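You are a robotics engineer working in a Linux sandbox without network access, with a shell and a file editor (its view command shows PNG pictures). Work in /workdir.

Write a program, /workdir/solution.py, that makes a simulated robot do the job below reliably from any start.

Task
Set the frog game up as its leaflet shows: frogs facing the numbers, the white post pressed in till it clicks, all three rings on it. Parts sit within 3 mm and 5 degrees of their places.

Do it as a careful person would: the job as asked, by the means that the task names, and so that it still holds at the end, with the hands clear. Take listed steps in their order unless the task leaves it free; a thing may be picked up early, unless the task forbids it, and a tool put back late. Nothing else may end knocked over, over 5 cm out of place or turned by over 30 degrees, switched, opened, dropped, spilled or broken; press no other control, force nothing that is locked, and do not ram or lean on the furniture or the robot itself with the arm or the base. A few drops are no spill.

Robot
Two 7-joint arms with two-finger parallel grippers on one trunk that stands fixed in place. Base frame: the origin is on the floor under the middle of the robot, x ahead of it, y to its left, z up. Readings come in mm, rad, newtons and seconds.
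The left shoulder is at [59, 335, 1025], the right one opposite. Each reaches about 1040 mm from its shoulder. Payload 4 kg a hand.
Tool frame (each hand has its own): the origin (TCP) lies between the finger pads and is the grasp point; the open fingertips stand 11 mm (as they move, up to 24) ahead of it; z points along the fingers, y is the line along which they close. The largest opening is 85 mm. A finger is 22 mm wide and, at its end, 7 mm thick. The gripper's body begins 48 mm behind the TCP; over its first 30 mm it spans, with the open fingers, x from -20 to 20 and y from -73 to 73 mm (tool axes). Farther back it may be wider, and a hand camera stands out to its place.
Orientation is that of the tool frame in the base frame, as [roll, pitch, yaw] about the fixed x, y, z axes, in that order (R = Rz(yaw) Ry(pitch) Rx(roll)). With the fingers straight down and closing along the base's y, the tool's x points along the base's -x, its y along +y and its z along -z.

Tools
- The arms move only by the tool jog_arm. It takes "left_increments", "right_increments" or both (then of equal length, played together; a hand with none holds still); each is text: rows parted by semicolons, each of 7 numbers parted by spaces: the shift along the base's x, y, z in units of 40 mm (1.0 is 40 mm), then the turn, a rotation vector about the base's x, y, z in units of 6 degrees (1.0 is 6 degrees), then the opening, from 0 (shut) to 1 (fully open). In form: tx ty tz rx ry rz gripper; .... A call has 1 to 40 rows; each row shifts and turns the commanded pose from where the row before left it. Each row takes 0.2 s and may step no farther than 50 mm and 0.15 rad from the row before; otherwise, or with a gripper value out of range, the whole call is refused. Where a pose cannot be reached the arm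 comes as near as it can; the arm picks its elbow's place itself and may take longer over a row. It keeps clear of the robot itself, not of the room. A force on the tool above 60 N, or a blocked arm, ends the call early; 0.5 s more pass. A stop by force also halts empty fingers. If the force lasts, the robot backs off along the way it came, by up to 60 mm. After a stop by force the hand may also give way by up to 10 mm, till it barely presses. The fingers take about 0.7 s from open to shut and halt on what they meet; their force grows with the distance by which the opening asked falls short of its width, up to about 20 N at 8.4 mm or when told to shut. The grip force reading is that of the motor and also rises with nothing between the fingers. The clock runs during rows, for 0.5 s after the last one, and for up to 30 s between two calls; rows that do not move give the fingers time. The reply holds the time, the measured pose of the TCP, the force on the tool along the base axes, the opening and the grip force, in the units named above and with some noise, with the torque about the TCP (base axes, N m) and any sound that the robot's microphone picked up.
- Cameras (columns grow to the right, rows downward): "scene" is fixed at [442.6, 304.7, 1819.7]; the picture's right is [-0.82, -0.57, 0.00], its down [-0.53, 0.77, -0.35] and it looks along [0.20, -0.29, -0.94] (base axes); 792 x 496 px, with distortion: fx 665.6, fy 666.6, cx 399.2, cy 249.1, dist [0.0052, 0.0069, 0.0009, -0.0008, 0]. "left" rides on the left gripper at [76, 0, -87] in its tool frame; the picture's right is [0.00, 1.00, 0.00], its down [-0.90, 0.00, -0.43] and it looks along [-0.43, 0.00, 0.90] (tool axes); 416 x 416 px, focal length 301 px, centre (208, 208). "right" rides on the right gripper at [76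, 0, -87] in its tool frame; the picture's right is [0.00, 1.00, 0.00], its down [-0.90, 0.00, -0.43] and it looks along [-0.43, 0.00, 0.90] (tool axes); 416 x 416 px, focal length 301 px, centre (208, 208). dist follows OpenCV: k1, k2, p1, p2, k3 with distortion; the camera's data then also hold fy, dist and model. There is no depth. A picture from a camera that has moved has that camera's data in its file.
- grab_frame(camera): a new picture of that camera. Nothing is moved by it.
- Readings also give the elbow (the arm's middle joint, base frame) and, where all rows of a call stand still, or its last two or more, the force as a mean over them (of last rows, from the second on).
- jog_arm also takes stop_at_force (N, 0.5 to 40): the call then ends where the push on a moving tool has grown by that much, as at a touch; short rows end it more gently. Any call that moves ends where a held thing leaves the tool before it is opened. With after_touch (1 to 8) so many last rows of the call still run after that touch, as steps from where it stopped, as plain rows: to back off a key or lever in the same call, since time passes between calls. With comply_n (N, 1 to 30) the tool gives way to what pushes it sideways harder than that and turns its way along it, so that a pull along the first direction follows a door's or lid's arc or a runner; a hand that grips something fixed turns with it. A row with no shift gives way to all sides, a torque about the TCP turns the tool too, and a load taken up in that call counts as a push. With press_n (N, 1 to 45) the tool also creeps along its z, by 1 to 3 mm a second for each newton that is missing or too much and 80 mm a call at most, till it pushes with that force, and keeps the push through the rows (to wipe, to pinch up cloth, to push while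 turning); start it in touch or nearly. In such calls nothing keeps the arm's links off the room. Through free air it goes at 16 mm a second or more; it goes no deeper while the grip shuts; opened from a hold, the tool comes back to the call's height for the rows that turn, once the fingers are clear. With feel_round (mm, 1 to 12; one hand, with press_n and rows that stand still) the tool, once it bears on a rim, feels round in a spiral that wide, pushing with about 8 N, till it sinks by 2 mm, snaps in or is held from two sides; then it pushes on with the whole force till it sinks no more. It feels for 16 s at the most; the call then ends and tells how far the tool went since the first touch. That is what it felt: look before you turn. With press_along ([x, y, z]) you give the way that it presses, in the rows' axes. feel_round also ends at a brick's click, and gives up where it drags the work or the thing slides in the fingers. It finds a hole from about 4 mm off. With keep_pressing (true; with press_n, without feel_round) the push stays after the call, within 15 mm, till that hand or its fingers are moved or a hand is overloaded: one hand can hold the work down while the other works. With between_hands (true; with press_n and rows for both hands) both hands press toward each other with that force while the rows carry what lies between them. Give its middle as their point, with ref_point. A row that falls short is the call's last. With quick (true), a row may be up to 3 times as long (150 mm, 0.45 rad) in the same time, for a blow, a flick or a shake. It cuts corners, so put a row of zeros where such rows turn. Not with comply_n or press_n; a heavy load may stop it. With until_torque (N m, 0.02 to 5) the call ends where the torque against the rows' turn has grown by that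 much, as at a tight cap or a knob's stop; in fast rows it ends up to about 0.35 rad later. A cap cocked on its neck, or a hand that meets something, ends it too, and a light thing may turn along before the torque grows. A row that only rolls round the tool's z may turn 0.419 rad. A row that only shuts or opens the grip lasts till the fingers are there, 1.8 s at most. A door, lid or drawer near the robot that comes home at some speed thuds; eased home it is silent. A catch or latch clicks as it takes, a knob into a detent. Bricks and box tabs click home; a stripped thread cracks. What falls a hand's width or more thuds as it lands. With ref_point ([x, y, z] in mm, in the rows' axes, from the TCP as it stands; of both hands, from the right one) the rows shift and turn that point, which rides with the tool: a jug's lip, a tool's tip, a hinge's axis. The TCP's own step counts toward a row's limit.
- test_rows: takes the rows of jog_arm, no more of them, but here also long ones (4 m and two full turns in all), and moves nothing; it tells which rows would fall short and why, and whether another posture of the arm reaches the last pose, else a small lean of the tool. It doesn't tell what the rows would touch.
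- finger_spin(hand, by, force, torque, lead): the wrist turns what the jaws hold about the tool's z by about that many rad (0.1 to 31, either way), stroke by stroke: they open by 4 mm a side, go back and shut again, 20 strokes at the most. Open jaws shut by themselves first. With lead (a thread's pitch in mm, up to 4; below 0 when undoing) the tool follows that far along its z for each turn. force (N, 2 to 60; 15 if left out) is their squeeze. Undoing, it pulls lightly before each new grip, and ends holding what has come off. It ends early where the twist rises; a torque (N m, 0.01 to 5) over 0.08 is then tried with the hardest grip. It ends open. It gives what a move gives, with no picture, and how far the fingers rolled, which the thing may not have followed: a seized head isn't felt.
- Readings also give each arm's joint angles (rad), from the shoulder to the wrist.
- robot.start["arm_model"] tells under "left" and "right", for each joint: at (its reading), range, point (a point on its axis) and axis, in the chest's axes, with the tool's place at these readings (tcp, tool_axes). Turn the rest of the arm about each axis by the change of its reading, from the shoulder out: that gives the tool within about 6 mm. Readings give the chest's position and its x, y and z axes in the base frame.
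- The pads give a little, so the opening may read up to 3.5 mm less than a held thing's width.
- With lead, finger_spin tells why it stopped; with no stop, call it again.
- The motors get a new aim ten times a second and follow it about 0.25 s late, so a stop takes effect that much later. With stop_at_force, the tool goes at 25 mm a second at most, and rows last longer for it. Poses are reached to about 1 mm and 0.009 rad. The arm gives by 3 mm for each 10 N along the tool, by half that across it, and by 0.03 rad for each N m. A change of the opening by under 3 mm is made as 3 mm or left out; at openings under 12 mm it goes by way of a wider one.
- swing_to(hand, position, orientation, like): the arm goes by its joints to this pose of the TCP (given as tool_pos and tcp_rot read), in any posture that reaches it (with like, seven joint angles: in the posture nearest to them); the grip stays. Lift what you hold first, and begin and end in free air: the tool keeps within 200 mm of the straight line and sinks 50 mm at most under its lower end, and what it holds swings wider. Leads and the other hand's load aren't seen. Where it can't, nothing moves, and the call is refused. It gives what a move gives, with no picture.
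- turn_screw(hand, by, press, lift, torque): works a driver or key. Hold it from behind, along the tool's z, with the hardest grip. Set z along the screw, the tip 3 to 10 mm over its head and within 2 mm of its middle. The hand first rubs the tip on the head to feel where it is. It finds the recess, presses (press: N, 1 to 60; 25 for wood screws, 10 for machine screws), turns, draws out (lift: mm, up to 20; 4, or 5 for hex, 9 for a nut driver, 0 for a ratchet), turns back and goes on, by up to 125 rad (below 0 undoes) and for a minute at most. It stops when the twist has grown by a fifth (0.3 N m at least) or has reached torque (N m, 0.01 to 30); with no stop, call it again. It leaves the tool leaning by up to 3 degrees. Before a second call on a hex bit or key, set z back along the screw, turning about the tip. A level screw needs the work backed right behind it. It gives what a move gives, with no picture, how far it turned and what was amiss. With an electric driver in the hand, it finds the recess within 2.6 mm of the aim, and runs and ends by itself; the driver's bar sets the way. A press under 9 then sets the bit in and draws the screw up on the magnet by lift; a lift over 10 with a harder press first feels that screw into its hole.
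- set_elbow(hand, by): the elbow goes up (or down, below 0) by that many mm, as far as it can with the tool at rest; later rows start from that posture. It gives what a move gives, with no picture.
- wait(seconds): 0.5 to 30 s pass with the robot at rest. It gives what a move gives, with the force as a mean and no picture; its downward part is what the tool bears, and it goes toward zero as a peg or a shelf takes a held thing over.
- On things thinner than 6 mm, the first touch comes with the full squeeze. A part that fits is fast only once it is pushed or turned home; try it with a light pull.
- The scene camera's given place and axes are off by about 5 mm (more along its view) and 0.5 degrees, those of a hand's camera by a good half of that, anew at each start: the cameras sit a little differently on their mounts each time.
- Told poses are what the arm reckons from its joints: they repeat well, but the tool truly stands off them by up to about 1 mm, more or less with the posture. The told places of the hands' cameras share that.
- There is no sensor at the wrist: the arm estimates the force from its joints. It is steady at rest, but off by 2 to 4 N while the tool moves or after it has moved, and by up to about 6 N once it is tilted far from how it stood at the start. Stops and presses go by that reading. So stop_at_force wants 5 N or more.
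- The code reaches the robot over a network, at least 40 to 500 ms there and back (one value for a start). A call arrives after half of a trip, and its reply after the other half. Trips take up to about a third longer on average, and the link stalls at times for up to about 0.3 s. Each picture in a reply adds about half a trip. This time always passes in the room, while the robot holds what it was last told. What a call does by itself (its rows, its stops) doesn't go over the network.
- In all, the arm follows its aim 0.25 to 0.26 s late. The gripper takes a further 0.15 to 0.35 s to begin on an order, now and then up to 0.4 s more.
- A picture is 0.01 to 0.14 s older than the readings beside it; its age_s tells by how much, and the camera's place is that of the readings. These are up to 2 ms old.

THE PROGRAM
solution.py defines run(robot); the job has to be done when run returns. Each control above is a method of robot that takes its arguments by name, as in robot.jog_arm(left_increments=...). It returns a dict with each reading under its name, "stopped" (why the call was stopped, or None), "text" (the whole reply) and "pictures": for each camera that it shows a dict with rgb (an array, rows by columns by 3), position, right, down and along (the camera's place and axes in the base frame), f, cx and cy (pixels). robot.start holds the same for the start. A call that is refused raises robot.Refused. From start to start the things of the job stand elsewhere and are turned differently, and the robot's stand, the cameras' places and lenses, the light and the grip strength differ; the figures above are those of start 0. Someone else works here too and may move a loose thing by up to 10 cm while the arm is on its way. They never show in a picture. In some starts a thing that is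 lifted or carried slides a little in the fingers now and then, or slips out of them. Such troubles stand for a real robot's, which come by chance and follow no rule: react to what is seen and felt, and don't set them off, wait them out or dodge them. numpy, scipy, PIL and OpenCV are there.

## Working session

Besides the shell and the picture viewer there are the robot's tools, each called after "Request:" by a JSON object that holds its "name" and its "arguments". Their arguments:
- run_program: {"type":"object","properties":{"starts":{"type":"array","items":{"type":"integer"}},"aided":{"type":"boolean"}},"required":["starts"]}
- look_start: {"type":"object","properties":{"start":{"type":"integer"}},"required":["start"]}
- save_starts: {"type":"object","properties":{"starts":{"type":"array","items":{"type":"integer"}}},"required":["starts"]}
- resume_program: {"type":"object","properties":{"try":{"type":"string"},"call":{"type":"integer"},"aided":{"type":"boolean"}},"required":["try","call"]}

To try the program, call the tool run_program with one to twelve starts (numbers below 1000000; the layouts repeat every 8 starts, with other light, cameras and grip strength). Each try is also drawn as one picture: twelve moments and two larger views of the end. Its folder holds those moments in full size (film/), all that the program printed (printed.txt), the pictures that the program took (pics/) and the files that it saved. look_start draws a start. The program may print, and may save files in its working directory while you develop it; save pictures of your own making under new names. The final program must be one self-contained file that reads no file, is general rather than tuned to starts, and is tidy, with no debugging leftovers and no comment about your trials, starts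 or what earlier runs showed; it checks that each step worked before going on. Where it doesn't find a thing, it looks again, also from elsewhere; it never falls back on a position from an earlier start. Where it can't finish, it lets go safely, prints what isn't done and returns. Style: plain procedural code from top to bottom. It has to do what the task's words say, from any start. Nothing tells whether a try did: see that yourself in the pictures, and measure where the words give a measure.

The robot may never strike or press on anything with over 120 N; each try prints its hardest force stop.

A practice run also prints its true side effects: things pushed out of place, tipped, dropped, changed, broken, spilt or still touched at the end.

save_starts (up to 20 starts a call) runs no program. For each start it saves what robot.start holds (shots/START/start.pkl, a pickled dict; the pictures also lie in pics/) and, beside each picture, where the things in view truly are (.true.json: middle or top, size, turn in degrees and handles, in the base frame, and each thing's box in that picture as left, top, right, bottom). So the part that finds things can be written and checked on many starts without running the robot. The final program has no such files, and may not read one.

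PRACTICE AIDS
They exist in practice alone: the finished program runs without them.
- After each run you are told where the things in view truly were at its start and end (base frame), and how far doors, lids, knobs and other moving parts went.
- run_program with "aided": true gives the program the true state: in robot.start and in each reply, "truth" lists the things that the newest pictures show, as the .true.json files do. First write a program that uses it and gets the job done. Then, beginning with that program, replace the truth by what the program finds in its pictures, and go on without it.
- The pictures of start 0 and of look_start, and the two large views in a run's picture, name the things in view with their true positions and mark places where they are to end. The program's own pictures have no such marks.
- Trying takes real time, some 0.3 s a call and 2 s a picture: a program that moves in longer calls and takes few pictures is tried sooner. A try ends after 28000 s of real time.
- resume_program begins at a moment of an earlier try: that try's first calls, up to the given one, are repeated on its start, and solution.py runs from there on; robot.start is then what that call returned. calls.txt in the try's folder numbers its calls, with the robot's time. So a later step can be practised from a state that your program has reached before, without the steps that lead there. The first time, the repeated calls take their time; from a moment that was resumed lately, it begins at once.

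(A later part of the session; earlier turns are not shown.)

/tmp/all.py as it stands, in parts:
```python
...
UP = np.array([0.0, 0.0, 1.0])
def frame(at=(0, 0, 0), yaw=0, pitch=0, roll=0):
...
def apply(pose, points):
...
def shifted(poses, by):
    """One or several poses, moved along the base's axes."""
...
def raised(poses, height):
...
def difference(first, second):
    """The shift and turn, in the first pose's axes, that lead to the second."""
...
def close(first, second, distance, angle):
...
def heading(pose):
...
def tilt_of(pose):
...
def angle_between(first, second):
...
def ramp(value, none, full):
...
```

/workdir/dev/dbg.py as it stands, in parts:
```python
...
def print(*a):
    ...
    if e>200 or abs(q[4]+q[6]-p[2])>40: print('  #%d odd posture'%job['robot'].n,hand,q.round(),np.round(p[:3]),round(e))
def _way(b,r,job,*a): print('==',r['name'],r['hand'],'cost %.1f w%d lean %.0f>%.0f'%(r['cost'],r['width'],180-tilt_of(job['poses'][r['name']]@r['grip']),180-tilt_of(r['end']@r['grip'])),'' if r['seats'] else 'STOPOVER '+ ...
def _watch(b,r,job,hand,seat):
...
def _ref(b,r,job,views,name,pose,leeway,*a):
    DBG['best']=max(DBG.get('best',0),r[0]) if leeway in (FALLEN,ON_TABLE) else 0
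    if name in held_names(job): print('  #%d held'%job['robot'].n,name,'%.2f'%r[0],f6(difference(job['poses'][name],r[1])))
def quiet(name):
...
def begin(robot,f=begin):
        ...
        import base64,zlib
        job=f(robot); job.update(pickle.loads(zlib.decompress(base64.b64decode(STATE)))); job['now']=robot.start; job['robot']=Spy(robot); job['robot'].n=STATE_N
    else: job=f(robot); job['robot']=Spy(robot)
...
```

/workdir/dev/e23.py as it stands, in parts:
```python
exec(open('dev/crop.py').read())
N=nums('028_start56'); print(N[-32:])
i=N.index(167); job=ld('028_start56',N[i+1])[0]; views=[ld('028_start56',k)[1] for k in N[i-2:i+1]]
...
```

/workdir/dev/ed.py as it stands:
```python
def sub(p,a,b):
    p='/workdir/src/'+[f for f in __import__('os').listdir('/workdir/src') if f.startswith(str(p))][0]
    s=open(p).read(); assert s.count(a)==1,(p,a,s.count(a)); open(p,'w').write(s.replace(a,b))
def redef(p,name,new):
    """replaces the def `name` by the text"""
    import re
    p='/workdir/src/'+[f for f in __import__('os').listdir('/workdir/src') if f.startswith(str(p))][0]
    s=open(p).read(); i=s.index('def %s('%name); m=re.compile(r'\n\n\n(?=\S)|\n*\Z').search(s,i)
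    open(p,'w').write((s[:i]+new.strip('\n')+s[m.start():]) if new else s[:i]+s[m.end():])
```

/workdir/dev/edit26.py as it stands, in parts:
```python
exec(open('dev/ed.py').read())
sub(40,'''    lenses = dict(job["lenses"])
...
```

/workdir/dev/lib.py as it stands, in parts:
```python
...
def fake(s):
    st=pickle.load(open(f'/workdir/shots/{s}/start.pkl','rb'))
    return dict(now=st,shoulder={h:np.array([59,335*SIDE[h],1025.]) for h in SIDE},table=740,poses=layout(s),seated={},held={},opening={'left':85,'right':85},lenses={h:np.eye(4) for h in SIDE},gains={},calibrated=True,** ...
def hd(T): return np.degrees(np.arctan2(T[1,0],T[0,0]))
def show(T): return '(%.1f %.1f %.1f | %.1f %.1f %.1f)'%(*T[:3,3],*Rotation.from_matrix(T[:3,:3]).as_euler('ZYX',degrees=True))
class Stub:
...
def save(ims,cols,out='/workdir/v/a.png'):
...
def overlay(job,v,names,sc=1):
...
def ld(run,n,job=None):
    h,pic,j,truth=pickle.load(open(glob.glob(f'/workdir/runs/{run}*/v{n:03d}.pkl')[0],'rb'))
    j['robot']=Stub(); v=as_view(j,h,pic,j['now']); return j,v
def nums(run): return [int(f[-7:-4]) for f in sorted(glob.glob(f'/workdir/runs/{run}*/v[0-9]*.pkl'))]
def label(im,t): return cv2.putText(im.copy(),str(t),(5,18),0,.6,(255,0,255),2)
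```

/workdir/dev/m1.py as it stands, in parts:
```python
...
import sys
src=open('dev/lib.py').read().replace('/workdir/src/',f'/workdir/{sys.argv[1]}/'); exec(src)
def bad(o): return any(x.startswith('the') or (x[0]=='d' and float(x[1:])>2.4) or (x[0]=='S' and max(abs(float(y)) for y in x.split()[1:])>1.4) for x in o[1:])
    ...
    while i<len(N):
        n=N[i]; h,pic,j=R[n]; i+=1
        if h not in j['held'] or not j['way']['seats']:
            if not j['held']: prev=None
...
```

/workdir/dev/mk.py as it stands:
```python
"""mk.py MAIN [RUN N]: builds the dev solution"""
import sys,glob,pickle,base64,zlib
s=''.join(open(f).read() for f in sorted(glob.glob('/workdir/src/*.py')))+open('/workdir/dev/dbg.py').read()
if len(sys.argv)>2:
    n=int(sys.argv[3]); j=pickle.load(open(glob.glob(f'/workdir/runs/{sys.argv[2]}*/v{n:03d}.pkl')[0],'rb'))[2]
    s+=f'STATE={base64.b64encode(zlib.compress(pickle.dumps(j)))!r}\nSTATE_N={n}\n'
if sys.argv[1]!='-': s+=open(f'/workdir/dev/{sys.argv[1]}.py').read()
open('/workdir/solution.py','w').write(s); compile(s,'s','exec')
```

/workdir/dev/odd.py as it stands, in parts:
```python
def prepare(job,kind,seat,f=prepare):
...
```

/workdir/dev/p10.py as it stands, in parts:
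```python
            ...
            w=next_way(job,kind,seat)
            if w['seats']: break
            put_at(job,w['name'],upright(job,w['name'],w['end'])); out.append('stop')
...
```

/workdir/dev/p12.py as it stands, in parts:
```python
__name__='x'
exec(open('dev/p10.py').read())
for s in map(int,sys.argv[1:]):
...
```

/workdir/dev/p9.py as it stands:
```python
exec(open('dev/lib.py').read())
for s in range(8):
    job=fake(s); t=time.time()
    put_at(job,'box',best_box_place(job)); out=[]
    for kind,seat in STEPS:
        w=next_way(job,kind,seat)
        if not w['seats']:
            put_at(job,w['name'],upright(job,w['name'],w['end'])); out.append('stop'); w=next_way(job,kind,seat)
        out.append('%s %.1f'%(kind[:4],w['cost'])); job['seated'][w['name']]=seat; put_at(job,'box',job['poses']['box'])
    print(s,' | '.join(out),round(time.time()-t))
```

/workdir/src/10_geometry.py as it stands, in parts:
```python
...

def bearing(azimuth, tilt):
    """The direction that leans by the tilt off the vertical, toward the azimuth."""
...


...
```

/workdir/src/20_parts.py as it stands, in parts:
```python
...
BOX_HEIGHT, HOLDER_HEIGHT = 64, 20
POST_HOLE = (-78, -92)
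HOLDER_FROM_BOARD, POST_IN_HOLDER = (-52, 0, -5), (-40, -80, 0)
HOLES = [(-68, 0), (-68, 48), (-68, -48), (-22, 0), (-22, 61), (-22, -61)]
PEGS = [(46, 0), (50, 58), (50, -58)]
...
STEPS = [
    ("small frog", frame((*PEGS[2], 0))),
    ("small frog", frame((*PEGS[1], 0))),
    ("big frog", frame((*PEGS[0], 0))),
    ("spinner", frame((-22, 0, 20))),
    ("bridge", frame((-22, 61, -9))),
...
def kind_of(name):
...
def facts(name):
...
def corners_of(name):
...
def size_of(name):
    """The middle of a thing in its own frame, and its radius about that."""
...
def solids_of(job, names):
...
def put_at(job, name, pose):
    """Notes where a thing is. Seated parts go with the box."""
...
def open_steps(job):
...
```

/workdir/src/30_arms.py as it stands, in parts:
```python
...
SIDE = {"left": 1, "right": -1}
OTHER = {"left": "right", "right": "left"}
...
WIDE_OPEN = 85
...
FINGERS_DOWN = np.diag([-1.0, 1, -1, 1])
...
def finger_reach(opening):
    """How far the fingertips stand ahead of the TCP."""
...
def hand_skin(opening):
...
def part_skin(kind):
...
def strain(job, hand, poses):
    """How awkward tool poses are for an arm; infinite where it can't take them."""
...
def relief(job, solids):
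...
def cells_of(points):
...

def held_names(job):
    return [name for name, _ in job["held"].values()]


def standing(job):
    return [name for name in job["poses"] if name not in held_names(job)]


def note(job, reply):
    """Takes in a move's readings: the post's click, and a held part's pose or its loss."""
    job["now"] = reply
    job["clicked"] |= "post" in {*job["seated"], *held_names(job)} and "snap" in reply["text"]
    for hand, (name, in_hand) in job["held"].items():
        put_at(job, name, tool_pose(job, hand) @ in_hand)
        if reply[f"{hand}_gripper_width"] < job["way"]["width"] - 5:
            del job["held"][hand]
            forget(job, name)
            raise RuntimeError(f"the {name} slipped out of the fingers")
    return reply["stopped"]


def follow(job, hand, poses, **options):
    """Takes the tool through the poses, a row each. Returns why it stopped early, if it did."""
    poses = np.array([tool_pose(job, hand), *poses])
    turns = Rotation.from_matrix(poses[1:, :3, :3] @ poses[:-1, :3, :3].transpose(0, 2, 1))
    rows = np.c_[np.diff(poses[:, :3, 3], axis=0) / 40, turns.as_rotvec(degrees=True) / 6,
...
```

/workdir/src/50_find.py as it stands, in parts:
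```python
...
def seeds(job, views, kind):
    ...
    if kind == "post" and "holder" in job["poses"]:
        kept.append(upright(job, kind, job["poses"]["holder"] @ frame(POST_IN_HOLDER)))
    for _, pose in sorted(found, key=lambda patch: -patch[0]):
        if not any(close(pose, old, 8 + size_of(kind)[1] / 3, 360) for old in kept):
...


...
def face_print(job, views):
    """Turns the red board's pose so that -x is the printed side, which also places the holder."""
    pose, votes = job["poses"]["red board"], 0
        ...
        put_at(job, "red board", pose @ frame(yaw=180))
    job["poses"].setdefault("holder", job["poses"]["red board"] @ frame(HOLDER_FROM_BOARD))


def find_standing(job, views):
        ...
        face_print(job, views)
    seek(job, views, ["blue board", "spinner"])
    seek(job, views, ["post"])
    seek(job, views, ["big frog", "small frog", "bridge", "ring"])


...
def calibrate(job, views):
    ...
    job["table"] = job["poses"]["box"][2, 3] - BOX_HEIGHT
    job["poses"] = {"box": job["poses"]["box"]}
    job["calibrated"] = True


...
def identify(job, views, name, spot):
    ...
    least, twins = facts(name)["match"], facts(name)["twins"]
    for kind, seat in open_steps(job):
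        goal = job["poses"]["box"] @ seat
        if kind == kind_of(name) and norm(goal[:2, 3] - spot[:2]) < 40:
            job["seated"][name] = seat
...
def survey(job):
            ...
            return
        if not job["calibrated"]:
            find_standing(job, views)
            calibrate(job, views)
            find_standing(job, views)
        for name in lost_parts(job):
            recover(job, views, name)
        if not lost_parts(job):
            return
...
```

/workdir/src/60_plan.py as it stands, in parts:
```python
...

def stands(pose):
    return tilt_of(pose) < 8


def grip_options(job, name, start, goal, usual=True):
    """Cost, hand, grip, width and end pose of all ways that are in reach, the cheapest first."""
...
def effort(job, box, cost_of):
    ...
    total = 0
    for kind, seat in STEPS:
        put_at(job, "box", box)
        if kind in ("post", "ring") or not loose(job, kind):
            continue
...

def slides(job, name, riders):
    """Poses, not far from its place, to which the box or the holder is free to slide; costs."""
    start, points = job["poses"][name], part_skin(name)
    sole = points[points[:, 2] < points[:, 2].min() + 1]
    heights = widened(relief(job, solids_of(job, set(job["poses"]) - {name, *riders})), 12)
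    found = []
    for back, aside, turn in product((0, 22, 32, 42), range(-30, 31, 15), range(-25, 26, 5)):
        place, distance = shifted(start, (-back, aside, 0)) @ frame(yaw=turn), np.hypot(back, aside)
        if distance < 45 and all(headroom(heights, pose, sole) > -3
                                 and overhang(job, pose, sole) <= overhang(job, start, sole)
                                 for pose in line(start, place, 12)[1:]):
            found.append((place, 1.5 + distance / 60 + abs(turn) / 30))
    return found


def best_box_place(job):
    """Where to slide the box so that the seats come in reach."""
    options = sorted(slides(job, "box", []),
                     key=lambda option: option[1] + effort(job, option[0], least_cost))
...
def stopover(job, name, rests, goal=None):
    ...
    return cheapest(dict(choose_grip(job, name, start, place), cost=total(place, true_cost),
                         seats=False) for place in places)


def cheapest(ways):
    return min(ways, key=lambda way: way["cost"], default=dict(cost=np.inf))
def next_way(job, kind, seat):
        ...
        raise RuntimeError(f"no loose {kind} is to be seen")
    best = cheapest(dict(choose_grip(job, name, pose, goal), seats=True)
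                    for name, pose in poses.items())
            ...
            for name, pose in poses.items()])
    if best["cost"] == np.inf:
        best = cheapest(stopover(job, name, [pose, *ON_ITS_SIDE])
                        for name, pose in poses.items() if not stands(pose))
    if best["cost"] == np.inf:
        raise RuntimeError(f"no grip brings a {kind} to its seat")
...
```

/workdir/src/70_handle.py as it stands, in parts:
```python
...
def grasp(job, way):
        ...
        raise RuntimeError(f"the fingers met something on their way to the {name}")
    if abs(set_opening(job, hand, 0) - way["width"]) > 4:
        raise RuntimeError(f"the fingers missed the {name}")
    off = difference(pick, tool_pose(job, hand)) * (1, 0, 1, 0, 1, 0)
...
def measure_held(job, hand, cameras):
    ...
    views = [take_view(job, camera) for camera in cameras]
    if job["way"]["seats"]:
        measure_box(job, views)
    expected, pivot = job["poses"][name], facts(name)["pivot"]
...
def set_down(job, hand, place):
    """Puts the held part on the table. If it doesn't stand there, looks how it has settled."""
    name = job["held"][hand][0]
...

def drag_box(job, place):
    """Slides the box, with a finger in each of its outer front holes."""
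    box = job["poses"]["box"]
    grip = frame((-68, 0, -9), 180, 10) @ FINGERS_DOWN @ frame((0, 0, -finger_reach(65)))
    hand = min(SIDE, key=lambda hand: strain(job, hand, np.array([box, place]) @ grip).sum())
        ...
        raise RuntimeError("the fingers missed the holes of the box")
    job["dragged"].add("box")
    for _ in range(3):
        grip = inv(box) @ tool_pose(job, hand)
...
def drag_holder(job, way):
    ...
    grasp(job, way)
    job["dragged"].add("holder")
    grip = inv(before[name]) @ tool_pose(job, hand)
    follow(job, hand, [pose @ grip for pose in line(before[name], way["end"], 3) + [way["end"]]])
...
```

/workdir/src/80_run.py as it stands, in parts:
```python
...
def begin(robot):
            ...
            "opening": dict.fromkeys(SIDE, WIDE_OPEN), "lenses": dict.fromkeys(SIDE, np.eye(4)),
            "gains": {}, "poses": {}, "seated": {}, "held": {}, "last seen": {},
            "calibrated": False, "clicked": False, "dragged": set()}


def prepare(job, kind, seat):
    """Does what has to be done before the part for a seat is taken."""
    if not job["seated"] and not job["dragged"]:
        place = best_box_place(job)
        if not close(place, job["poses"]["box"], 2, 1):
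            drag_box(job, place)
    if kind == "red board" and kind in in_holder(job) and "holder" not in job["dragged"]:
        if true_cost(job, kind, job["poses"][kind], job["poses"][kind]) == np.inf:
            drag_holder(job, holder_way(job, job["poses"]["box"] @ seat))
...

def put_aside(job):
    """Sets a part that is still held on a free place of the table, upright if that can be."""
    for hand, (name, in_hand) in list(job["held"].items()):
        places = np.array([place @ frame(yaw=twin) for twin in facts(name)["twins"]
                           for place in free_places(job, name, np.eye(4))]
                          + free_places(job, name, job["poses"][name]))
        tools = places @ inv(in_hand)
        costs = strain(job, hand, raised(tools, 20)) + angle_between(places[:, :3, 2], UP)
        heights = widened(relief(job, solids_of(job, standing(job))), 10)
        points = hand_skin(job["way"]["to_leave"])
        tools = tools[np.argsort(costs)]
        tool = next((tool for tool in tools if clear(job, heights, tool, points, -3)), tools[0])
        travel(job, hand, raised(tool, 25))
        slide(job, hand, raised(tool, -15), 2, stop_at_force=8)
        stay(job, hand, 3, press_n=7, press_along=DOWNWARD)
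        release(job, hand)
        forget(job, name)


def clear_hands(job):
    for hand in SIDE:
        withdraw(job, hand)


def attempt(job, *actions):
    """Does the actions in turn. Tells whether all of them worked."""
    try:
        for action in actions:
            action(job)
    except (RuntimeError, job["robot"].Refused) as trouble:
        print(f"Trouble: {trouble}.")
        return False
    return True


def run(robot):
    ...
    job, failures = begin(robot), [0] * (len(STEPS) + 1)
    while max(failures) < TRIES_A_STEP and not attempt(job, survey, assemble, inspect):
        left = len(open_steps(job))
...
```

```bash
cd /workdir; cp -r src bak/src_029; python - <<'E'
exec(open('dev/ed.py').read())
sub(20,'''HOLDER_FROM_BOARD, POST_IN_HOLDER = (-52, 0, -5), (-40, -80, 0)
''','''HOLDER_SLOTS = {"red board": [(52, 0)], "blue board": [(0, 20), (-52, 20)], "post": [(-40, -80)]}
''')
redef(20,'forget','''def held_names(job):
    return [name for name, _ in job["held"].values()]


def standing(job):
    return [name for name in job["poses"] if name not in held_names(job)]


def in_holder(job):
    """The boards and the post that stand as high as they do in the holder."""
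    return [name for name, pose in job["poses"].items() if "sunk" in facts(name) and stands(pose)
            and abs(pose[2, 3] + facts(name)["sunk"] - HOLDER_HEIGHT - job["table"]) < 3]


def forget(job, name):
    """Strikes a thing from the notes, with all that may have moved along with it.

    Seated parts come back when the box is found again.
    """
    job["seated"].pop(name, None)
    riders = in_holder(job)
    along = [*job["seated"]] if name == "box" else ["holder", *riders] if name in riders else []
    for gone in {name, *along} & set(job["poses"]):
        job["last seen"][gone] = job["poses"].pop(gone)
''')
redef(30,'held_names',''); redef(30,'standing','')
redef(60,'in_holder',''); redef(60,'stands','')
sub(10,'''def bearing(''','''def stands(pose):
    return tilt_of(pose) < 8


def bearing(''')
sub(50,'''        kept.append(upright(job, kind, job["poses"]["holder"] @ frame(POST_IN_HOLDER)))
''','''        kept.append(upright(job, kind, job["poses"]["holder"] @ frame((*HOLDER_SLOTS[kind][0], 0))))
''')
sub(50,'''printed side, which also places the holder."""''','''printed side."""''')
sub(50,'''    job["poses"].setdefault("holder", job["poses"]["red board"] @ frame(HOLDER_FROM_BOARD))
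''','''

def place_holder(job):
    """Notes the holder's pose that suits the most of what stands in it, and lies nearest."""
    last, options = {**job["last seen"], **job["poses"]}.get("holder", frame()), []
    for name in in_holder(job):
        pose = job["poses"][name]
        slot = frame((*pose[:2, 3], job["table"]), heading(last if name == "post" else pose))
        options += [slot @ frame((-x, -y, 0)) for x, y in HOLDER_SLOTS[kind_of(name)]]
    if options:
        job["poses"]["holder"] = max(options, key=lambda pose: (
            sum(close(pose, other, 10, 3) for other in options), -norm((pose - last)[:2, 3])))
''')
sub(50,'''    seek(job, views, ["blue board", "spinner"])
''','''    seek(job, views, ["blue board", "spinner"])
    place_holder(job)
''')
sub(50,'''    job["poses"] = {"box": job["poses"]["box"]}
    job["calibrated"] = True
''','''    job["poses"] = {"box": job["poses"]["box"]}
''')
sub(50,'''        if not job["calibrated"]:
            find_standing(job, views)
            calibrate(job, views)
            find_standing(job, views)
        for name in lost_parts(job):
            recover(job, views, name)
''','''        if not job["first seen"]:
            find_standing(job, views)
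            calibrate(job, views)
            find_standing(job, views)
            job["first seen"] = dict(job["poses"])
        for name in lost_parts(job):
            recover(job, views, name)
            place_holder(job)
''')
sub(60,'''    for kind, seat in STEPS:
        put_at(job, "box", box)
''','''    for kind, seat in open_steps(job):
        put_at(job, "box", box)
''')
redef(60,'slides','''def slides(job, name, riders):
    """Poses near its first place to which the box or the holder is free to slide, and costs."""
    start, points = job["poses"][name], part_skin(name)
    home = job["first seen"].get(name, start)
    heights = widened(relief(job, solids_of(job, set(job["poses"]) - {name, *riders})), 12)
    sole = points[points[:, 2] < points[:, 2].min() + 1]
    sole = sole[heights[cells_of(apply(start, sole))] < job["table"] + 3]
    found = []
    for back, aside, turn in product((0, 22, 32, 42), range(-30, 31, 15), range(-25, 26, 5)):
        place = shifted(home, (-back, aside, 0)) @ frame(yaw=turn)
        if np.hypot(back, aside) < 45 and all(
                headroom(heights, pose, sole) > -3
                and overhang(job, pose, sole) <= overhang(job, start, sole)
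                for pose in line(start, place, 12)):
            change = difference(start, place)
            found.append((place, 1.5 + norm(change[:3]) / 60 + norm(change[3:]) / 30))
    return found
''')
sub(60,'''sorted(slides(job, "box", []),''','''sorted(slides(job, "box", job["seated"]),''')
sub(60,'''def cheapest(''','''def rough_way(job, name):
    """Any grip about the middle of a hemmed-in part, which will turn in it as it likes."""
    pose, ways = job["poses"][name], []
    corners, middle = apply(pose, corners_of(name)), apply(pose, size_of(name)[0])
    heights = widened(relief(job, solids_of(job, set(standing(job)) - {name})), 2)
    for yaw, lean, height in product(range(0, 360, 15), range(-45, 46, 15), (2, 8, 14)):
        pick = frame(middle, yaw, lean) @ FINGERS_DOWN
        extent = int(2 * abs(apply(inv(pick), corners)[:, 1]).max())
        if extent + PLAYS[0] < WIDE_OPEN:
            gap = apply(pick, hand_skin(extent // 2))[:, 2].min() - corners[:, 2].min() - height
            pick = pick @ frame((0, 0, gap / -pick[2, 2]))
            if way_free(job, heights, pick, extent + PLAYS[0]):
                ways += [dict(name=name, hand=hand, grip=inv(pose) @ pick, end=pose, aim="aside",
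                              cost=strain(job, hand, pick) + (extent + abs(lean)) / 20 + height,
                              width=PLAYS[0], to_take=extent + PLAYS[0], to_leave=extent + PLAYS[0])
                         for hand in SIDE]
    return cheapest(ways)


def cheapest(''')
sub(60,'''                         seats=False) for place in places)''','''                         aim="table") for place in places)''')
sub(60,'''goal), seats=True)''','''goal), aim="seat")''')
sub(60,'''    if best["cost"] == np.inf:
        raise RuntimeError(f"no grip brings''','''    if best["cost"] == np.inf:
        best = cheapest(rough_way(job, name) for name in poses if "board" not in name)
    if best["cost"] == np.inf:
        raise RuntimeError(f"no grip brings''')
sub(70,'''    if abs(set_opening(job, hand, 0) - way["width"]) > 4:
''','''    if not way["width"] - 4 < set_opening(job, hand, 0) < way["to_leave"] - 3:
''')
sub(70,'''    if job["way"]["seats"]:
        measure_box''','''    if job["way"]["aim"] == "seat":
        measure_box''')
s=open('src/80_run.py').read(); i=s.index('def put_aside'); j=s.index('def clear_hands')
open('src/80_run.py','w').write(s[:i]+s[j:])
redef(70,'deliver','''def put_aside(job):
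    """Sets a held part where the table has room, upright if that can be, and forgets it."""
    for hand, (name, in_hand) in list(job["held"].items()):
        places = np.array([place @ frame(yaw=twin) for twin in facts(name)["twins"]
                           for place in free_places(job, name, np.eye(4))]
                          + free_places(job, name, job["poses"][name]))
        tools = places @ inv(in_hand)
        heights = widened(relief(job, solids_of(job, standing(job))), 10)
        room = cv2.distanceTransform((heights < job["table"] + 1).astype(np.uint8), cv2.DIST_L2, 3)
        costs = strain(job, hand, raised(tools, 20)) + angle_between(places[:, :3, 2], UP)
        costs += 3 * ramp(room[cells_of(places[:, :3, 3])], 100, 20)
        points = hand_skin(job["way"]["to_leave"])
        tools = tools[np.argsort(costs)]
        tool = next((tool for tool in tools if clear(job, heights, tool, points, -3)), tools[0])
        travel(job, hand, raised(tool, 25))
        slide(job, hand, raised(tool, -15), 2, stop_at_force=8)
        stay(job, hand, 3, press_n=7, press_along=DOWNWARD)
        release(job, hand)
        forget(job, name)


def deliver(job):
    """Brings the held part to its seat or to a place on the table, and lets go of it there."""
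    (hand,), way = job["held"], job["way"]
    if way["aim"] == "seat":
        seat_part(job, hand, way["end"])
    elif way["aim"] == "table":
        set_down(job, hand, way["end"])
    else:
        put_aside(job)
    withdraw(job, OTHER[hand])
    if way["name"] not in job["poses"]:
        examine(job, way["name"], job["last seen"][way["name"]], 40)
''')
sub(70,'''        forget(job, name)
        examine(job, name, job["last seen"][name], 40)
''','''        forget(job, name)
''')
sub(70,'''If it doesn't stand there, looks how it has settled."""''','''If it doesn't stand there, it may settle in any way."""''')
sub(70,'''def drag_box(job, place):
    """Slides the box, with a finger in each of its outer front holes."""
    box = job["poses"]["box"]
''','''def drag_box(job):
    """Slides the box if that brings its seats in reach, with a finger in each outer front hole."""
    box = job["poses"]["box"]
    place = box if job["held"] else best_box_place(job)
    if close(place, box, 2, 1):
        return
''')
sub(70,'''    job["dragged"].add("box")
''','')
sub(70,'''    job["dragged"].add("holder")
''','')
sub(80,'''"seated": {}, "held": {}, "last seen": {},
            "calibrated": False, "clicked": False, "dragged": set()}''','''"seated": {}, "held": {}, "first seen": {}, "last seen": {},
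            "clicked": False}''')
redef(80,'prepare','''def prepare(job, kind, seat):
    """Does what has to be done before the part for a seat is taken."""
    if kind == "red board" and kind in in_holder(job):
        if true_cost(job, kind, job["poses"][kind], job["poses"][kind]) == np.inf:
            drag_holder(job, holder_way(job, job["poses"]["box"] @ seat))
    if kind == "ring" and not job["clicked"]:
        click_post(job)
''')
sub(80,'survey, assemble, inspect','survey, drag_box, assemble, inspect')
for f in ('dev/dbg.py','dev/m1.py','dev/p10.py','dev/p9.py'):
    s=open(f).read()
    s=s.replace("'' if r['seats'] else 'STOPOVER '","'' if r['aim']=='seat' else r['aim'].upper()+' '").replace("if w['seats']","if w['aim']=='seat'")
    open(f,'w').write(s)
s=open('dev/lib.py').read().replace("calibrated=True,**{'last seen':{}}","**{'last seen':{},'first seen':{}}")
s=s.replace("    j['robot']=Stub(); v=","    upgrade(j); j['robot']=Stub(); v=")
up='''def upgrade(j):
    if 'way' in j and 'seats' in j['way']: j['way']['aim']='seat' if j['way'].pop('seats') else 'table'
    if 'first seen' not in j: j['first seen']=dict(j['poses']) if j.get('calibrated') else {}
    return j
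'''
open('dev/lib.py','w').write(s+up)
s=open('dev/dbg.py').read().replace("job['now']=robot.start;","upgrade(job); job['now']=robot.start;"); open('dev/dbg.py','w').write(s+up)
s=open('dev/m1.py').read().replace("h,pic,j=R[n]; i+=1","h,pic,j=R[n]; upgrade(j); i+=1").replace("not j['way']['seats']","j['way']['aim']!='seat'"); open('dev/m1.py','w').write(s)
E
awk 'length>100' src/*.py; grep -n "seats\"\|dragged\|calibrated\|POST_IN\|HOLDER_FROM" src/*.py dev/mess.py dev/odd.py dev/f4.py; cat dev/mess.py
```

```text
dev/odd.py:2:    if kind=='red board' and 'holder' not in job['dragged'] and MODE(job)!=1:
def mess(job,name,turn,height=12,lean=None):
    """dev only: tips a part over by `turn` (rotation vector in the part's frame) and lets it fall"""
    P=job['poses'][name]; G=laid(job,name,nudged(P,np.r_[0,0,0,turn])); best=None
    for at in [P[:3,3]]+[p[:3,3] for p in free_places(job,name,np.eye(4))[::17]]:
      for yaw in range(0,360,45):
        g=laid(job,name,frame(at,yaw)@shifted(G,-apply(G,size_of(name)[0]))); g=raised(g,height)
        if not vacant(job,name,g) or ground(job,name,g[:3,3]): continue
        c=least_cost(job,name,P,g)+norm(at-P[:3,3])/60+RNG.random()*3
        best=(best or [])+[(c,g)]
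    w=cheapest(choose_grip(job,name,P,g) for c,g in sorted(best,key=lambda b:b[0])[:3])
    print('MESS',name,turn,w['cost'],show(w['end']) if 'end' in w else '')
    if 'end' not in w: return
    take(job,dict(w,seats=False)); h=w['hand']; travel(job,h,w['end']@inv(job['held'][h][1])); del job['held'][h]; set_opening(job,h,w['width']+16); lift(job,h,60)
    job['poses'][name]=laid(job,name,job['poses'][name]); DBG['mess']=DBG.get('mess',[])+[name]
RNG=np.random.default_rng(1)
def run(robot,f=run,begin0=begin):
    job=begin0(robot); survey(job)
    key=int(abs(robot.start['left_tool_pos'][0])*10)%3
    plans=[[('small frog 1',(0,-100,0)),('small frog 2',(80,0,0)),('big frog',(0,90,0)),('bridge 1',(0,80,0)),('post',(0,70,0))],
           [('small frog 1',(0,90,0)),('big frog',(-80,0,0)),('bridge 2',(110,0,0)),('spinner',(45,0,0)),('ring 1',(0,90,0))],
           [('big frog',(0,-110,0)),('small frog 2',(0,125,0)),('bridge 1',(0,-70,0)),('bridge 2',(85,0,0)),('post',(0,-70,0))]]
    for n,t in plans[PLAN(job)]: attempt(job,lambda job:mess(job,n,t))
    globals()['begin']=lambda robot:job
    for n in DBG['mess']:
        if n in job['poses']: forget(job,n)
    f(robot)
PLAN=lambda job:{739:0,719:1,768:2}[min((739,719,768),key=lambda x:abs(x-job['poses']['box'][0,3]))]
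```

```bash
cd /workdir; python - <<'E'
exec(open('dev/ed.py').read())
redef(60,'rough_way','''def rough_way(job, name):
    """Any grip about the middle of a hemmed-in part, which will turn in it as it likes."""
    pose, ways = job["poses"][name], []
    points = apply(pose, part_skin(kind_of(name)))
    middle, bottom, top = points.mean(0), points[:, 2].min(), points[:, 2].max()
    heights = widened(relief(job, solids_of(job, set(standing(job)) - {name})), 2)
    for yaw, lean, tips in product(range(0, 360, 15), range(-45, 46, 15), (bottom + 2, middle[2])):
        pick = frame(middle, yaw, lean) @ FINGERS_DOWN
        opening = int(2 * abs(apply(inv(pick), points)[:, 1]).max()) + PLAYS[0]
        fingers = apply(pick, hand_skin(10))
        rise = tips - fingers[:, 2].min()
        pads = fingers[fingers[:, 2] + rise < top].mean(0)
        pick = shifted(pick, (*(middle - pads)[:2], rise))
        if opening <= WIDE_OPEN and way_free(job, heights, pick, opening):
            ways += [dict(name=name, hand=hand, grip=inv(pose) @ pick, end=pose, aim="aside",
                          cost=strain(job, hand, pick) + (opening + abs(lean)) / 20 + tips - bottom,
                          width=8, to_take=opening, to_leave=opening) for hand in SIDE]
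    return cheapest(ways)
''')
E
cat > dev/e30.py <<'E'
exec(open('dev/lib.py').read())
N=nums('028_start56'); i=N.index(167); job=ld('028_start56',N[i+1])[0]
t=time.time(); w=next_way(job,*open_steps(job)[0]); print(time.time()-t,{k:v for k,v in w.items() if k not in('grip','end')}); pick=w['end']@w['grip']; print(show(pick),show(job['poses']['box']),show(w['end']))
# drag clearance with parts seated
job=fake(0); box=job['poses']['box']
for k,(kind,seat) in enumerate(STEPS):
    n=loose(job,kind)[0]; job['seated'][n]=seat; put_at(job,'box',box)
    H=widened(relief(job,solids_of(job,job['seated'])),3)
    print(kind,[round(min(headroom(H,box@frame((-68,0,-9),180,l)@FINGERS_DOWN@frame((0,0,-finger_reach(65))),hand_skin(o)) for o in (66,85))) for l in (10,20)],end='; ')
print()
grip=frame((-68,0,-9),180,10)@FINGERS_DOWN@frame((0,0,-finger_reach(65)))
for y in (-130,-60,0,90): print(y,[round(float(min(strain(job,h,frame((x,y,804))@grip) for h in SIDE)),1) for x in range(640,880,20)])
E
python dev/e30.py
```

```text
23.249733686447144 {'name': 'small frog 2', 'hand': 'left', 'aim': 'aside', 'cost': np.float64(4.763754600547713), 'width': 8, 'to_take': 54, 'to_leave': 54}
(703.9 140.9 766.5 | 45.0 0.0 180.0) (697.4 -22.6 804.1 | -19.6 -0.0 0.0) (685.1 137.9 757.1 | -174.7 -85.4 2.5)
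small frog [53, 51]; small frog [53, 51]; big frog [53, 51]; spinner [53, 51]; bridge [53, 51]; bridge [53, 51]; red board [53, 51]; blue board [53, 51]; blue board [53, 51]; post [53, 51]; ring [53, 51]; ring [53, 51]; ring [53, 51]; 
-130 [0.0, 0.0, 0.0, 0.0, 0.0, 0.0, 0.0, 0.0, 0.0, 0.0, 0.2, 1.4]
-60 [0.0, 0.0, 0.0, 0.0, 0.0, 0.0, 0.0, 0.0, 0.0, 0.5, 1.8, inf]
0 [0.0, 0.0, 0.0, 0.0, 0.0, 0.0, 0.0, 0.1, 1.0, 2.6, inf, inf]
90 [0.0, 0.0, 0.0, 0.0, 0.0, 0.0, 0.0, 0.0, 0.0, 0.1, 0.9, 2.6]
```

```bash
cd /workdir; ls runs/028_start56/v1[67]*.pkl; sed -n '/#167/,$p' runs/028_start56/log.txt | head -8 | cut -c1-200; python dev/mk.py - 028_start56 172; grep -n "^17[0-3]\b" runs/028_start56/calls.txt | cut -c1-120; ls runs/028_start56 | grep -v "^v"
```

```text
runs/028_start56/v161.pkl
runs/028_start56/v163.pkl
runs/028_start56/v167.pkl
runs/028_start56/v172.pkl
runs/028_start56/v174.pkl
runs/028_start56/v176.pkl
runs/028_start56/v178.pkl
  #167 identify small frog 2 [699. 138. 763.] -> (685.1 137.9 757.1 | -174.7 -85.4 2.5) tilt 85 score 0.59 
survey #167 box 697 -23 804 -20; red board 719 -281 745 4; holder 667 -285 740 4; blue board 1 665 -265 745 4; blue board 2 613 -268 745 4; spinner 553 141 755 160; post 632 -367 747 -2; ring 1 588 54
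Trouble: no grip brings a small frog to its seat.
survey #183 box 697 -22 804 -20; red board 719 -281 745 4; holder 667 -285 740 4; blue board 1 665 -264 745 4; blue board 2 613 -268 745 4; spinner 554 141 755 160; post 633 -367 747 0; ring 1 589 55 
Trouble: no grip brings a small frog to its seat.
survey #199 box 698 -23 804 -20; red board 719 -281 745 4; holder 667 -285 740 4; blue board 1 665 -264 745 4; blue board 2 613 -268 745 4; spinner 553 141 755 160; post 633 -368 747 -2; ring 1 589 54
Trouble: no grip brings a small frog to its seat.
survey #215 box 697 -23 804 -20; red board 718 -281 745 4; holder 667 -285 740 4; blue board 1 665 -265 745 4; blue board 2 613 -268 745 4; spinner 553 141 755 160; post 632 -367 747 2; ring 1 588 54 
170:170 598.0 s jog_arm
171:171 602.8 s jog_arm
172:172 602.8 s grab_frame
173:173 606.1 s jog_arm
calls.txt
film
film.png
log.txt
pics
printed.txt
solution.py
```

Request:
{"name": "resume_program", "arguments": {"try": "028_start56", "call": 172}}

```text
start 56: the program ran to its end; ended at 6144 s after 1029 calls; force stops 0; side effects: none; picture: runs/030_start56/film.png
truly, at the start (base frame, mm): frog game box middle [739.0, -10.0, 786.0], turned -85.0 degrees; red back board middle [719.0, -281.0, 804.0], turned -86.0 degrees; blue side board middle [666.0, -265.0, 791.0], turned -86.0 degrees; brass bridge middle [539.0, -161.0, 761.0], turned -116.0 degrees; blue side board middle [614.0, -269.0, 791.0], turned -86.0 degrees; brass bridge middle [673.0, -435.0, 761.0], turned -55.0 degrees; big brass frog middle [755.0, 268.0, 772.0], turned -59.0 degrees; small brass frog middle [746.0, 349.0, 763.0], turned -65.0 degrees; small brass frog middle [744.0, 158.0, 763.0], turned -100.0 degrees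; paddle spinner middle [553.0, 141.0, 755.0], turned -110.0 degrees; throwing ring middle [686.0, 356.0, 744.0], turned -78.0 degrees; throwing ring middle [659.0, 258.0, 744.0], turned -94.0 degrees; throwing ring middle [589.0, 54.0, 744.0], turned -71.0 degrees; white ring post middle [633.0, -367.0, 775.0], turned -86.0 degrees; board holder middle [667.0, -285.0, 750.0], turned -86.0 degrees
truly, at the end (base frame, mm): frog game box middle [697.0, -22.0, 786.0], turned -110.0 degrees; red back board middle [719.0, -281.0, 804.0], turned -86.0 degrees; blue side board middle [666.0, -265.0, 791.0], turned -86.0 degrees; brass bridge middle [539.0, -161.0, 761.0], turned -116.0 degrees; blue side board middle [614.0, -269.0, 791.0], turned -86.0 degrees; brass bridge middle [673.0, -435.0, 761.0], turned -55.0 degrees; big brass frog middle [755.0, 268.0, 772.0], turned -59.0 degrees; small brass frog middle [707.0, 141.0, 758.0], turned 98.0 degrees; small brass frog middle [725.0, -94.0, 827.0], turned -110.0 degrees; paddle spinner middle [553.0, 141.0, 755.0], turned -110.0 degrees; throwing ring middle [686.0, 356.0, 744.0], turned -78.0 degrees; throwing ring middle [659.0, 258.0, 744.0], turned -94.0 degrees; throwing ring middle [589.0, 54.0, 744.0], turned -71.0 degrees; white ring post middle [633.0, -367.0, 775.0], turned -86.0 degrees; brass roof knob middle [640.0, -540.0, 752.0], turned -90.0 degrees; board holder middle [667.0, -285.0, 750.0], turned -86.0 degrees
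Trouble: the small frog 2 is not where it was. #205
Trouble: no loose small frog is to be seen. #341
Trouble: no loose small frog is to be seen. #507
Trouble: no loose small frog is to be seen. #734
Trouble: no loose small frog is to be seen. #966
Trouble: no loose small frog is to be seen. #1196
Not set up: small frog, big frog, spinner, bridge, bridge, red board, blue board, blue board, post, ring, ring, ring, the post's click #1201
```

```bash
cd /workdir; cut -c1-230 runs/030_start56/log.txt | head -70
```

```text
  #189 odd posture left [-33.  80. -86.  80.  44.  47.  26.] [565.  56.  36.] 289
    #192 swing [('hand', 'left')] [0.2, 0.3, 1.2] 85.2 
  #198 odd posture right [-36.  92. -91.  66.  34.  61.  65.] [613.  74.  58.] 275
    #201 swing [('hand', 'right')] [-1.4, 0.2, -2.1] 85.2 
  #203 fit box 0.80 [-0.51 -0.58 -0.32 0.02 0.02 0.01]; left[2.00 2.35 -0.28 -0.22 -0.36 0.00]; right[-3.05 1.22 -0.82 0.36 0.18 -0.18]
survey #203 box 697 -23 804 -20; red board 718 -281 745 4; blue board 1 665 -265 745 4; blue board 2 613 -268 745 4; spinner 553 140 755 160; holder 666 -285 740 4; post 632 -367 747 13; big frog 727 -594 740 0; ring 1 658 257 740
== small frog 2 right cost 0.8 w30 lean 30>30  t 709.0 call 203
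  #205 forget small frog 2 (636.5 -534.6 739.8 | -63.8 -0.0 0.0)
Trouble: the small frog 2 is not where it was.
  #224 odd posture right [ 46.  64.  56. 101.   8.  26. -87.] [482.  59. -62.] 236
  #228 identify small frog 2 [ 638. -540.  762.] -> no 0.26
  #231 odd posture right [ 52.  75.  71. 102. -30.  28. -54.] [482.  59. -62.] 312
    #234 swing [('hand', 'right')] [-0.7, -1.3, -2.5] 85.2 
  #236 identify small frog 2 [ 638. -540.  762.] -> no 0.26
  #237 odd posture right [ 65.  45.  61. 106. -34.  38. -27.] [461.  40. -53.] 209
    #240 swing [('hand', 'right')] [-0.8, -1.2, -1.3] 85.2 
  #244 identify small frog 2 [ 592. -236.  762.] -> no 0.28
    #246 swing [('hand', 'right')] [-1.6, -1.9, -2.9] 85.2 
  #253 identify small frog 2 [ 668. -179.  762.] -> no 0.16
  #268 odd posture right [ 45.  63.  53. 102.  16.  26. -94.] [482.  59. -62.] 226
  #270 odd posture right [-89.  87. -82.  89.  42.  46.   5.] [516.  59.  20.] 326
  #271 identify small frog 2 [ 638. -540.  762.] -> no 0.26
    #273 swing [('hand', 'right')] [-1.2, -1.4, -1.5] 85.2 
  #276 odd posture right [ 47.  66.  58. 101.   4.  25. -84.] [482.  59. -62.] 249
  #280 identify small frog 2 [ 638. -540.  762.] -> no 0.23
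  #281 odd posture right [ 41.  45.  58. 102. -42.  38. -13.] [480.  35. -44.] 200
    #284 swing [('hand', 'right')] [-1.1, -0.9, -2.6] 85.2 
  #285 odd posture right [  59.   59.   49.  105.   26.   25. -131.] [466.  57. -92.] 206
  #287 odd posture right [-79. 104. -94.  85.  50.  58.  59.] [540.  70.  75.] 368
  #288 identify small frog 2 [ 650. -393.  762.] -> no 0.19
    #290 swing [('hand', 'right')] [-2.0, -0.8, -1.6] 85.2 
  #297 identify small frog 2 [ 697. -173.  762.] -> no 0.16
  #313 odd posture right [ 48.  66.  59. 102.   1.  25. -81.] [482.  59. -62.] 253
  #317 identify small frog 2 [ 638. -540.  762.] -> no 0.26
  #320 odd posture right [ 53.  75.  72. 102. -32.  29. -52.] [482.  59. -62.] 316
    #323 swing [('hand', 'right')] [-0.5, -1.7, -0.5] 85.2 
  #325 identify small frog 2 [ 638. -540.  762.] -> no 0.25
    #329 swing [('hand', 'right')] [-1.6, -1.8, -1.8] 85.2 
  #334 identify small frog 2 [ 648. -176.  762.] -> no 0.16
  #341 identify small frog 2 [ 714. -162.  762.] -> no 0.15
survey #341 box 697 -22 804 -20; red board 719 -280 745 4; blue board 1 665 -264 745 4; blue board 2 614 -268 745 4; spinner 553 141 755 160; holder 667 -284 740 4; post 633 -366 747 18; big frog 728 -596 740 -2; ring 1 658 259 74
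Trouble: no loose small frog is to be seen.
  #363 identify small frog 2 [ 638. -540.  762.] -> no 0.25
    #365 swing [('hand', 'right')] [-1.9, 0.1, -0.7] 85.2 
  #368 odd posture right [ 47.  66.  58. 101.   4.  26. -84.] [482.  59. -62.] 245
  #372 identify small frog 2 [ 638. -540.  762.] -> no 0.25
  #373 odd posture right [ 66.  48.  67. 106. -41.  41. -25.] [459.  40. -58.] 234
    #376 swing [('hand', 'right')] [-1.6, -0.7, -2.4] 85.2 
  #380 identify small frog 2 [ 591. -245.  762.] -> no 0.28
    #382 swing [('hand', 'right')] [0.5, -1.8, -0.8] 85.2 
  #389 identify small frog 2 [ 667. -179.  762.] -> no 0.15
  #404 odd posture right [ 45.  63.  53. 101.  16.  26. -94.] [482.  59. -62.] 226
  #406 odd posture right [-89.  86. -80.  90.  40.  45.   7.] [515.  59.  20.] 320
  #407 identify small frog 2 [ 638. -540.  762.] -> no 0.25
    #409 swing [('hand', 'right')] [-2.4, -0.3, -2.0] 85.2 
  #412 odd posture right [ 47.  65.  58. 102.   4.  25. -83.] [482.  59. -62.] 246
  #416 identify small frog 2 [ 638. -540.  762.] -> no 0.25
  #417 odd posture right [ 41.  47.  59. 100. -44.  39.  -7.] [489.  35. -38.] 207
    #420 swing [('hand', 'right')] [-0.6, -1.9, -0.8] 85.2 
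  #423 odd posture right [-75.  86. -68.  82.  11.  47.  86.] [550.  70.  73.] 260
  #424 identify small frog 2 [ 665. -392.  762.] -> no 0.13
    #426 swing [('hand', 'right')] [-1.1, -1.0, -1.2] 85.2 
  #431 odd posture right [-82.  83. -64.  97.   8.  40.  91.] [483.  66.  83.] 282
  #432 identify small frog 2 [ 600. -363.  762.] -> no 0.27
  #446 forget big frog (727.6 -595.6 739.8 | -2.0 -0.0 -0.0)
  #449 odd posture right [ 46.  64.  54. 102.  14.  25. -93.] [482.  59. -62.] 230
  #451 odd posture right [-89.  87. -81.  90.  41.  45.   5.] [515.  59.  20.] 324
  #452 identify small frog 2 [ 637. -540.  762.] -> no 0.25
    #454 swing [('hand', 'right')] [-0.9, -1.3, -2.2] 85.2 
  #457 odd posture right [ 47.  65.  57. 102.   5.  25. -84.] [482.  59. -62.] 244
```

View /workdir/runs/030_start56/film.png

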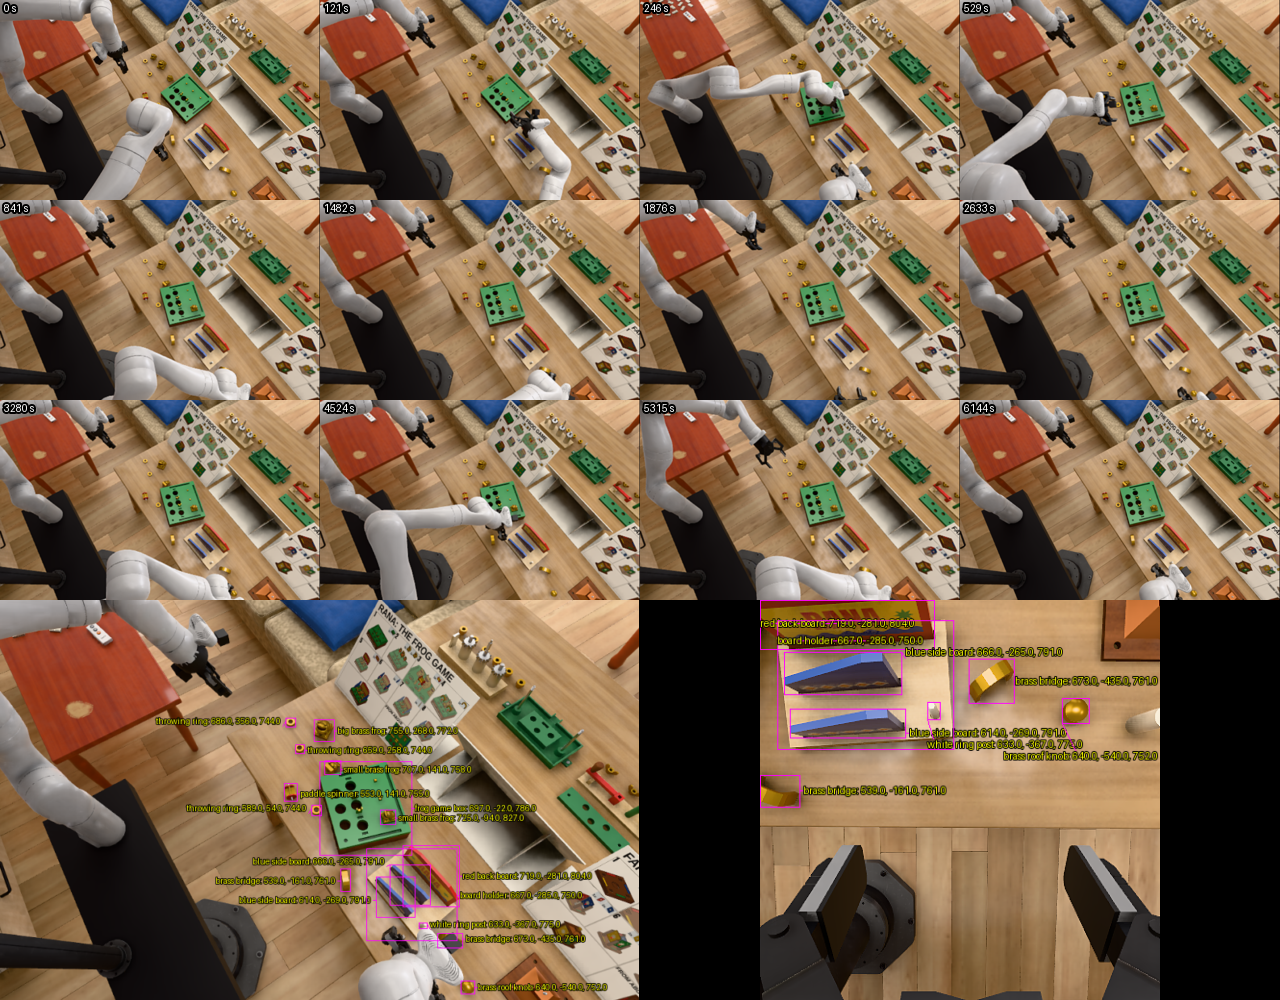

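```bash
cd /workdir; grep "^survey" runs/030_start56/log.txt | cut -c1-520 | head -3; cat dev/f4.py; python - <<'E'
exec(open('dev/lib.py').read())
N=nums('030_start56'); print(N[:16])
E
```

```text
survey #203 box 697 -23 804 -20; red board 718 -281 745 4; blue board 1 665 -265 745 4; blue board 2 613 -268 745 4; spinner 553 140 755 160; holder 666 -285 740 4; post 632 -367 747 13; big frog 727 -594 740 0; ring 1 658 257 740 -0; ring 2 588 54 740 0; ring 3 686 355 740 -1; bridge 1 539 -161 740 154; bridge 2 672 -434 740 35; small frog 2 637 -535 740 -64 MISSING []
survey #341 box 697 -22 804 -20; red board 719 -280 745 4; blue board 1 665 -264 745 4; blue board 2 614 -268 745 4; spinner 553 141 755 160; holder 667 -284 740 4; post 633 -366 747 18; big frog 728 -596 740 -2; ring 1 658 259 740 -2; ring 2 588 56 739 9; ring 3 686 357 740 5; bridge 1 539 -161 740 154; bridge 2 673 -434 740 35 MISSING ['small frog 2']
survey #507 box 697 -22 804 -20; red board 718 -280 745 4; blue board 1 665 -264 745 4; blue board 2 613 -268 745 4; spinner 553 141 754 160; holder 667 -284 740 4; post 632 -367 747 20; ring 1 658 259 739 5; ring 2 588 55 739 16; ring 3 687 357 740 2; bridge 1 538 -160 740 154; bridge 2 673 -434 740 35 MISSING ['big frog', 'small frog 2']
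exec(open('dev/lib.py').read())
runs=[r[5:] for p in sys.argv[2:] for r in sorted(glob.glob('runs/%s*'%p))][int(sys.argv[1])::2]
L={s:layout(s) for s in range(8)}; mins={}
for run in runs:
    N=nums(run)[:12]; job,_=ld(run,nums(run)[12]); s=int(run.split('start')[1])%8
    views=[ld(run,n)[1] for n in N]
    for v in views: v['camera']=v['told']@job['lenses'][v['hand']]
    job['poses']={'box':L[s]['box']}; job['held']={}; job['seated']={}
    fit(job,views,{'box':ON_TABLE}); find_standing(job,views); out=[]
    for name,P in job['poses'].items():
        if name in('holder','box'): continue
        k=kind_of(name); T=[L[s][n] for n in names_of(k) if n in L[s]]
        d=min((abs(difference(t@frame(yaw=tw),P)) for t in T for tw in facts(k)['twins']),key=lambda d:norm(d[:2])+d[5]/50)
        sc=score(job,showing(job,views,name,P)[:4],name); mins.setdefault(k,[]).append(sc)
        if norm(d[:2])>3 or (d[5]>5 and k not in('ring','post')): out.append('%s %s %.2f'%(name,f6(d),sc))
    print(run,'missing',lost_parts(job),out); sys.stdout.flush()
print({k:(round(float(min(v)),2),round(float(np.median(v)),2)) for k,v in mins.items()})
[1, 3, 5, 7, 11, 13, 17, 19, 23, 25, 27, 30, 32, 34, 38, 40]
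```

```bash
cd /workdir; cat > dev/e31.py <<'E'
exec(open('dev/lib.py').read())
run='030_start56'; N=[n for n in nums(run) if n>172]; print(N[:14])
job=ld(run,N[12])[0]; views=[ld(run,n)[1] for n in N[:12]]
for v in views: v['camera']=v['told']@job['lenses'][v['hand']]
box=job['poses']['box']; job['poses']={'box':box}; put_at(job,'box',box)
s0=search
def search(job,views,name,around):
    r=s0(job,views,name,around); print(' ',name,around[:3,3].round(),'%.2f'%r[0],show(r[1]),len(showing(job,views,name,around))); return r
find_standing(job,views)
save([label(overlay(job,v,[n for n in job['poses'] if n!='holder']),n) for v,n in zip(views[:6],N)],3)
E
python dev/e31.py
```

```text
[173, 177, 179, 181, 185, 187, 189, 192, 194, 196, 174, 176, 178, 180]Traceback (most recent call last):
  File "/workdir/dev/e31.py", line 3, in <module>
    job=ld(run,N[12])[0]; views=[ld(run,n)[1] for n in N[:12]]
                                 ~~^^^^^^^
  File "<string>", line 63, in ld
IndexError: list index out of range
```

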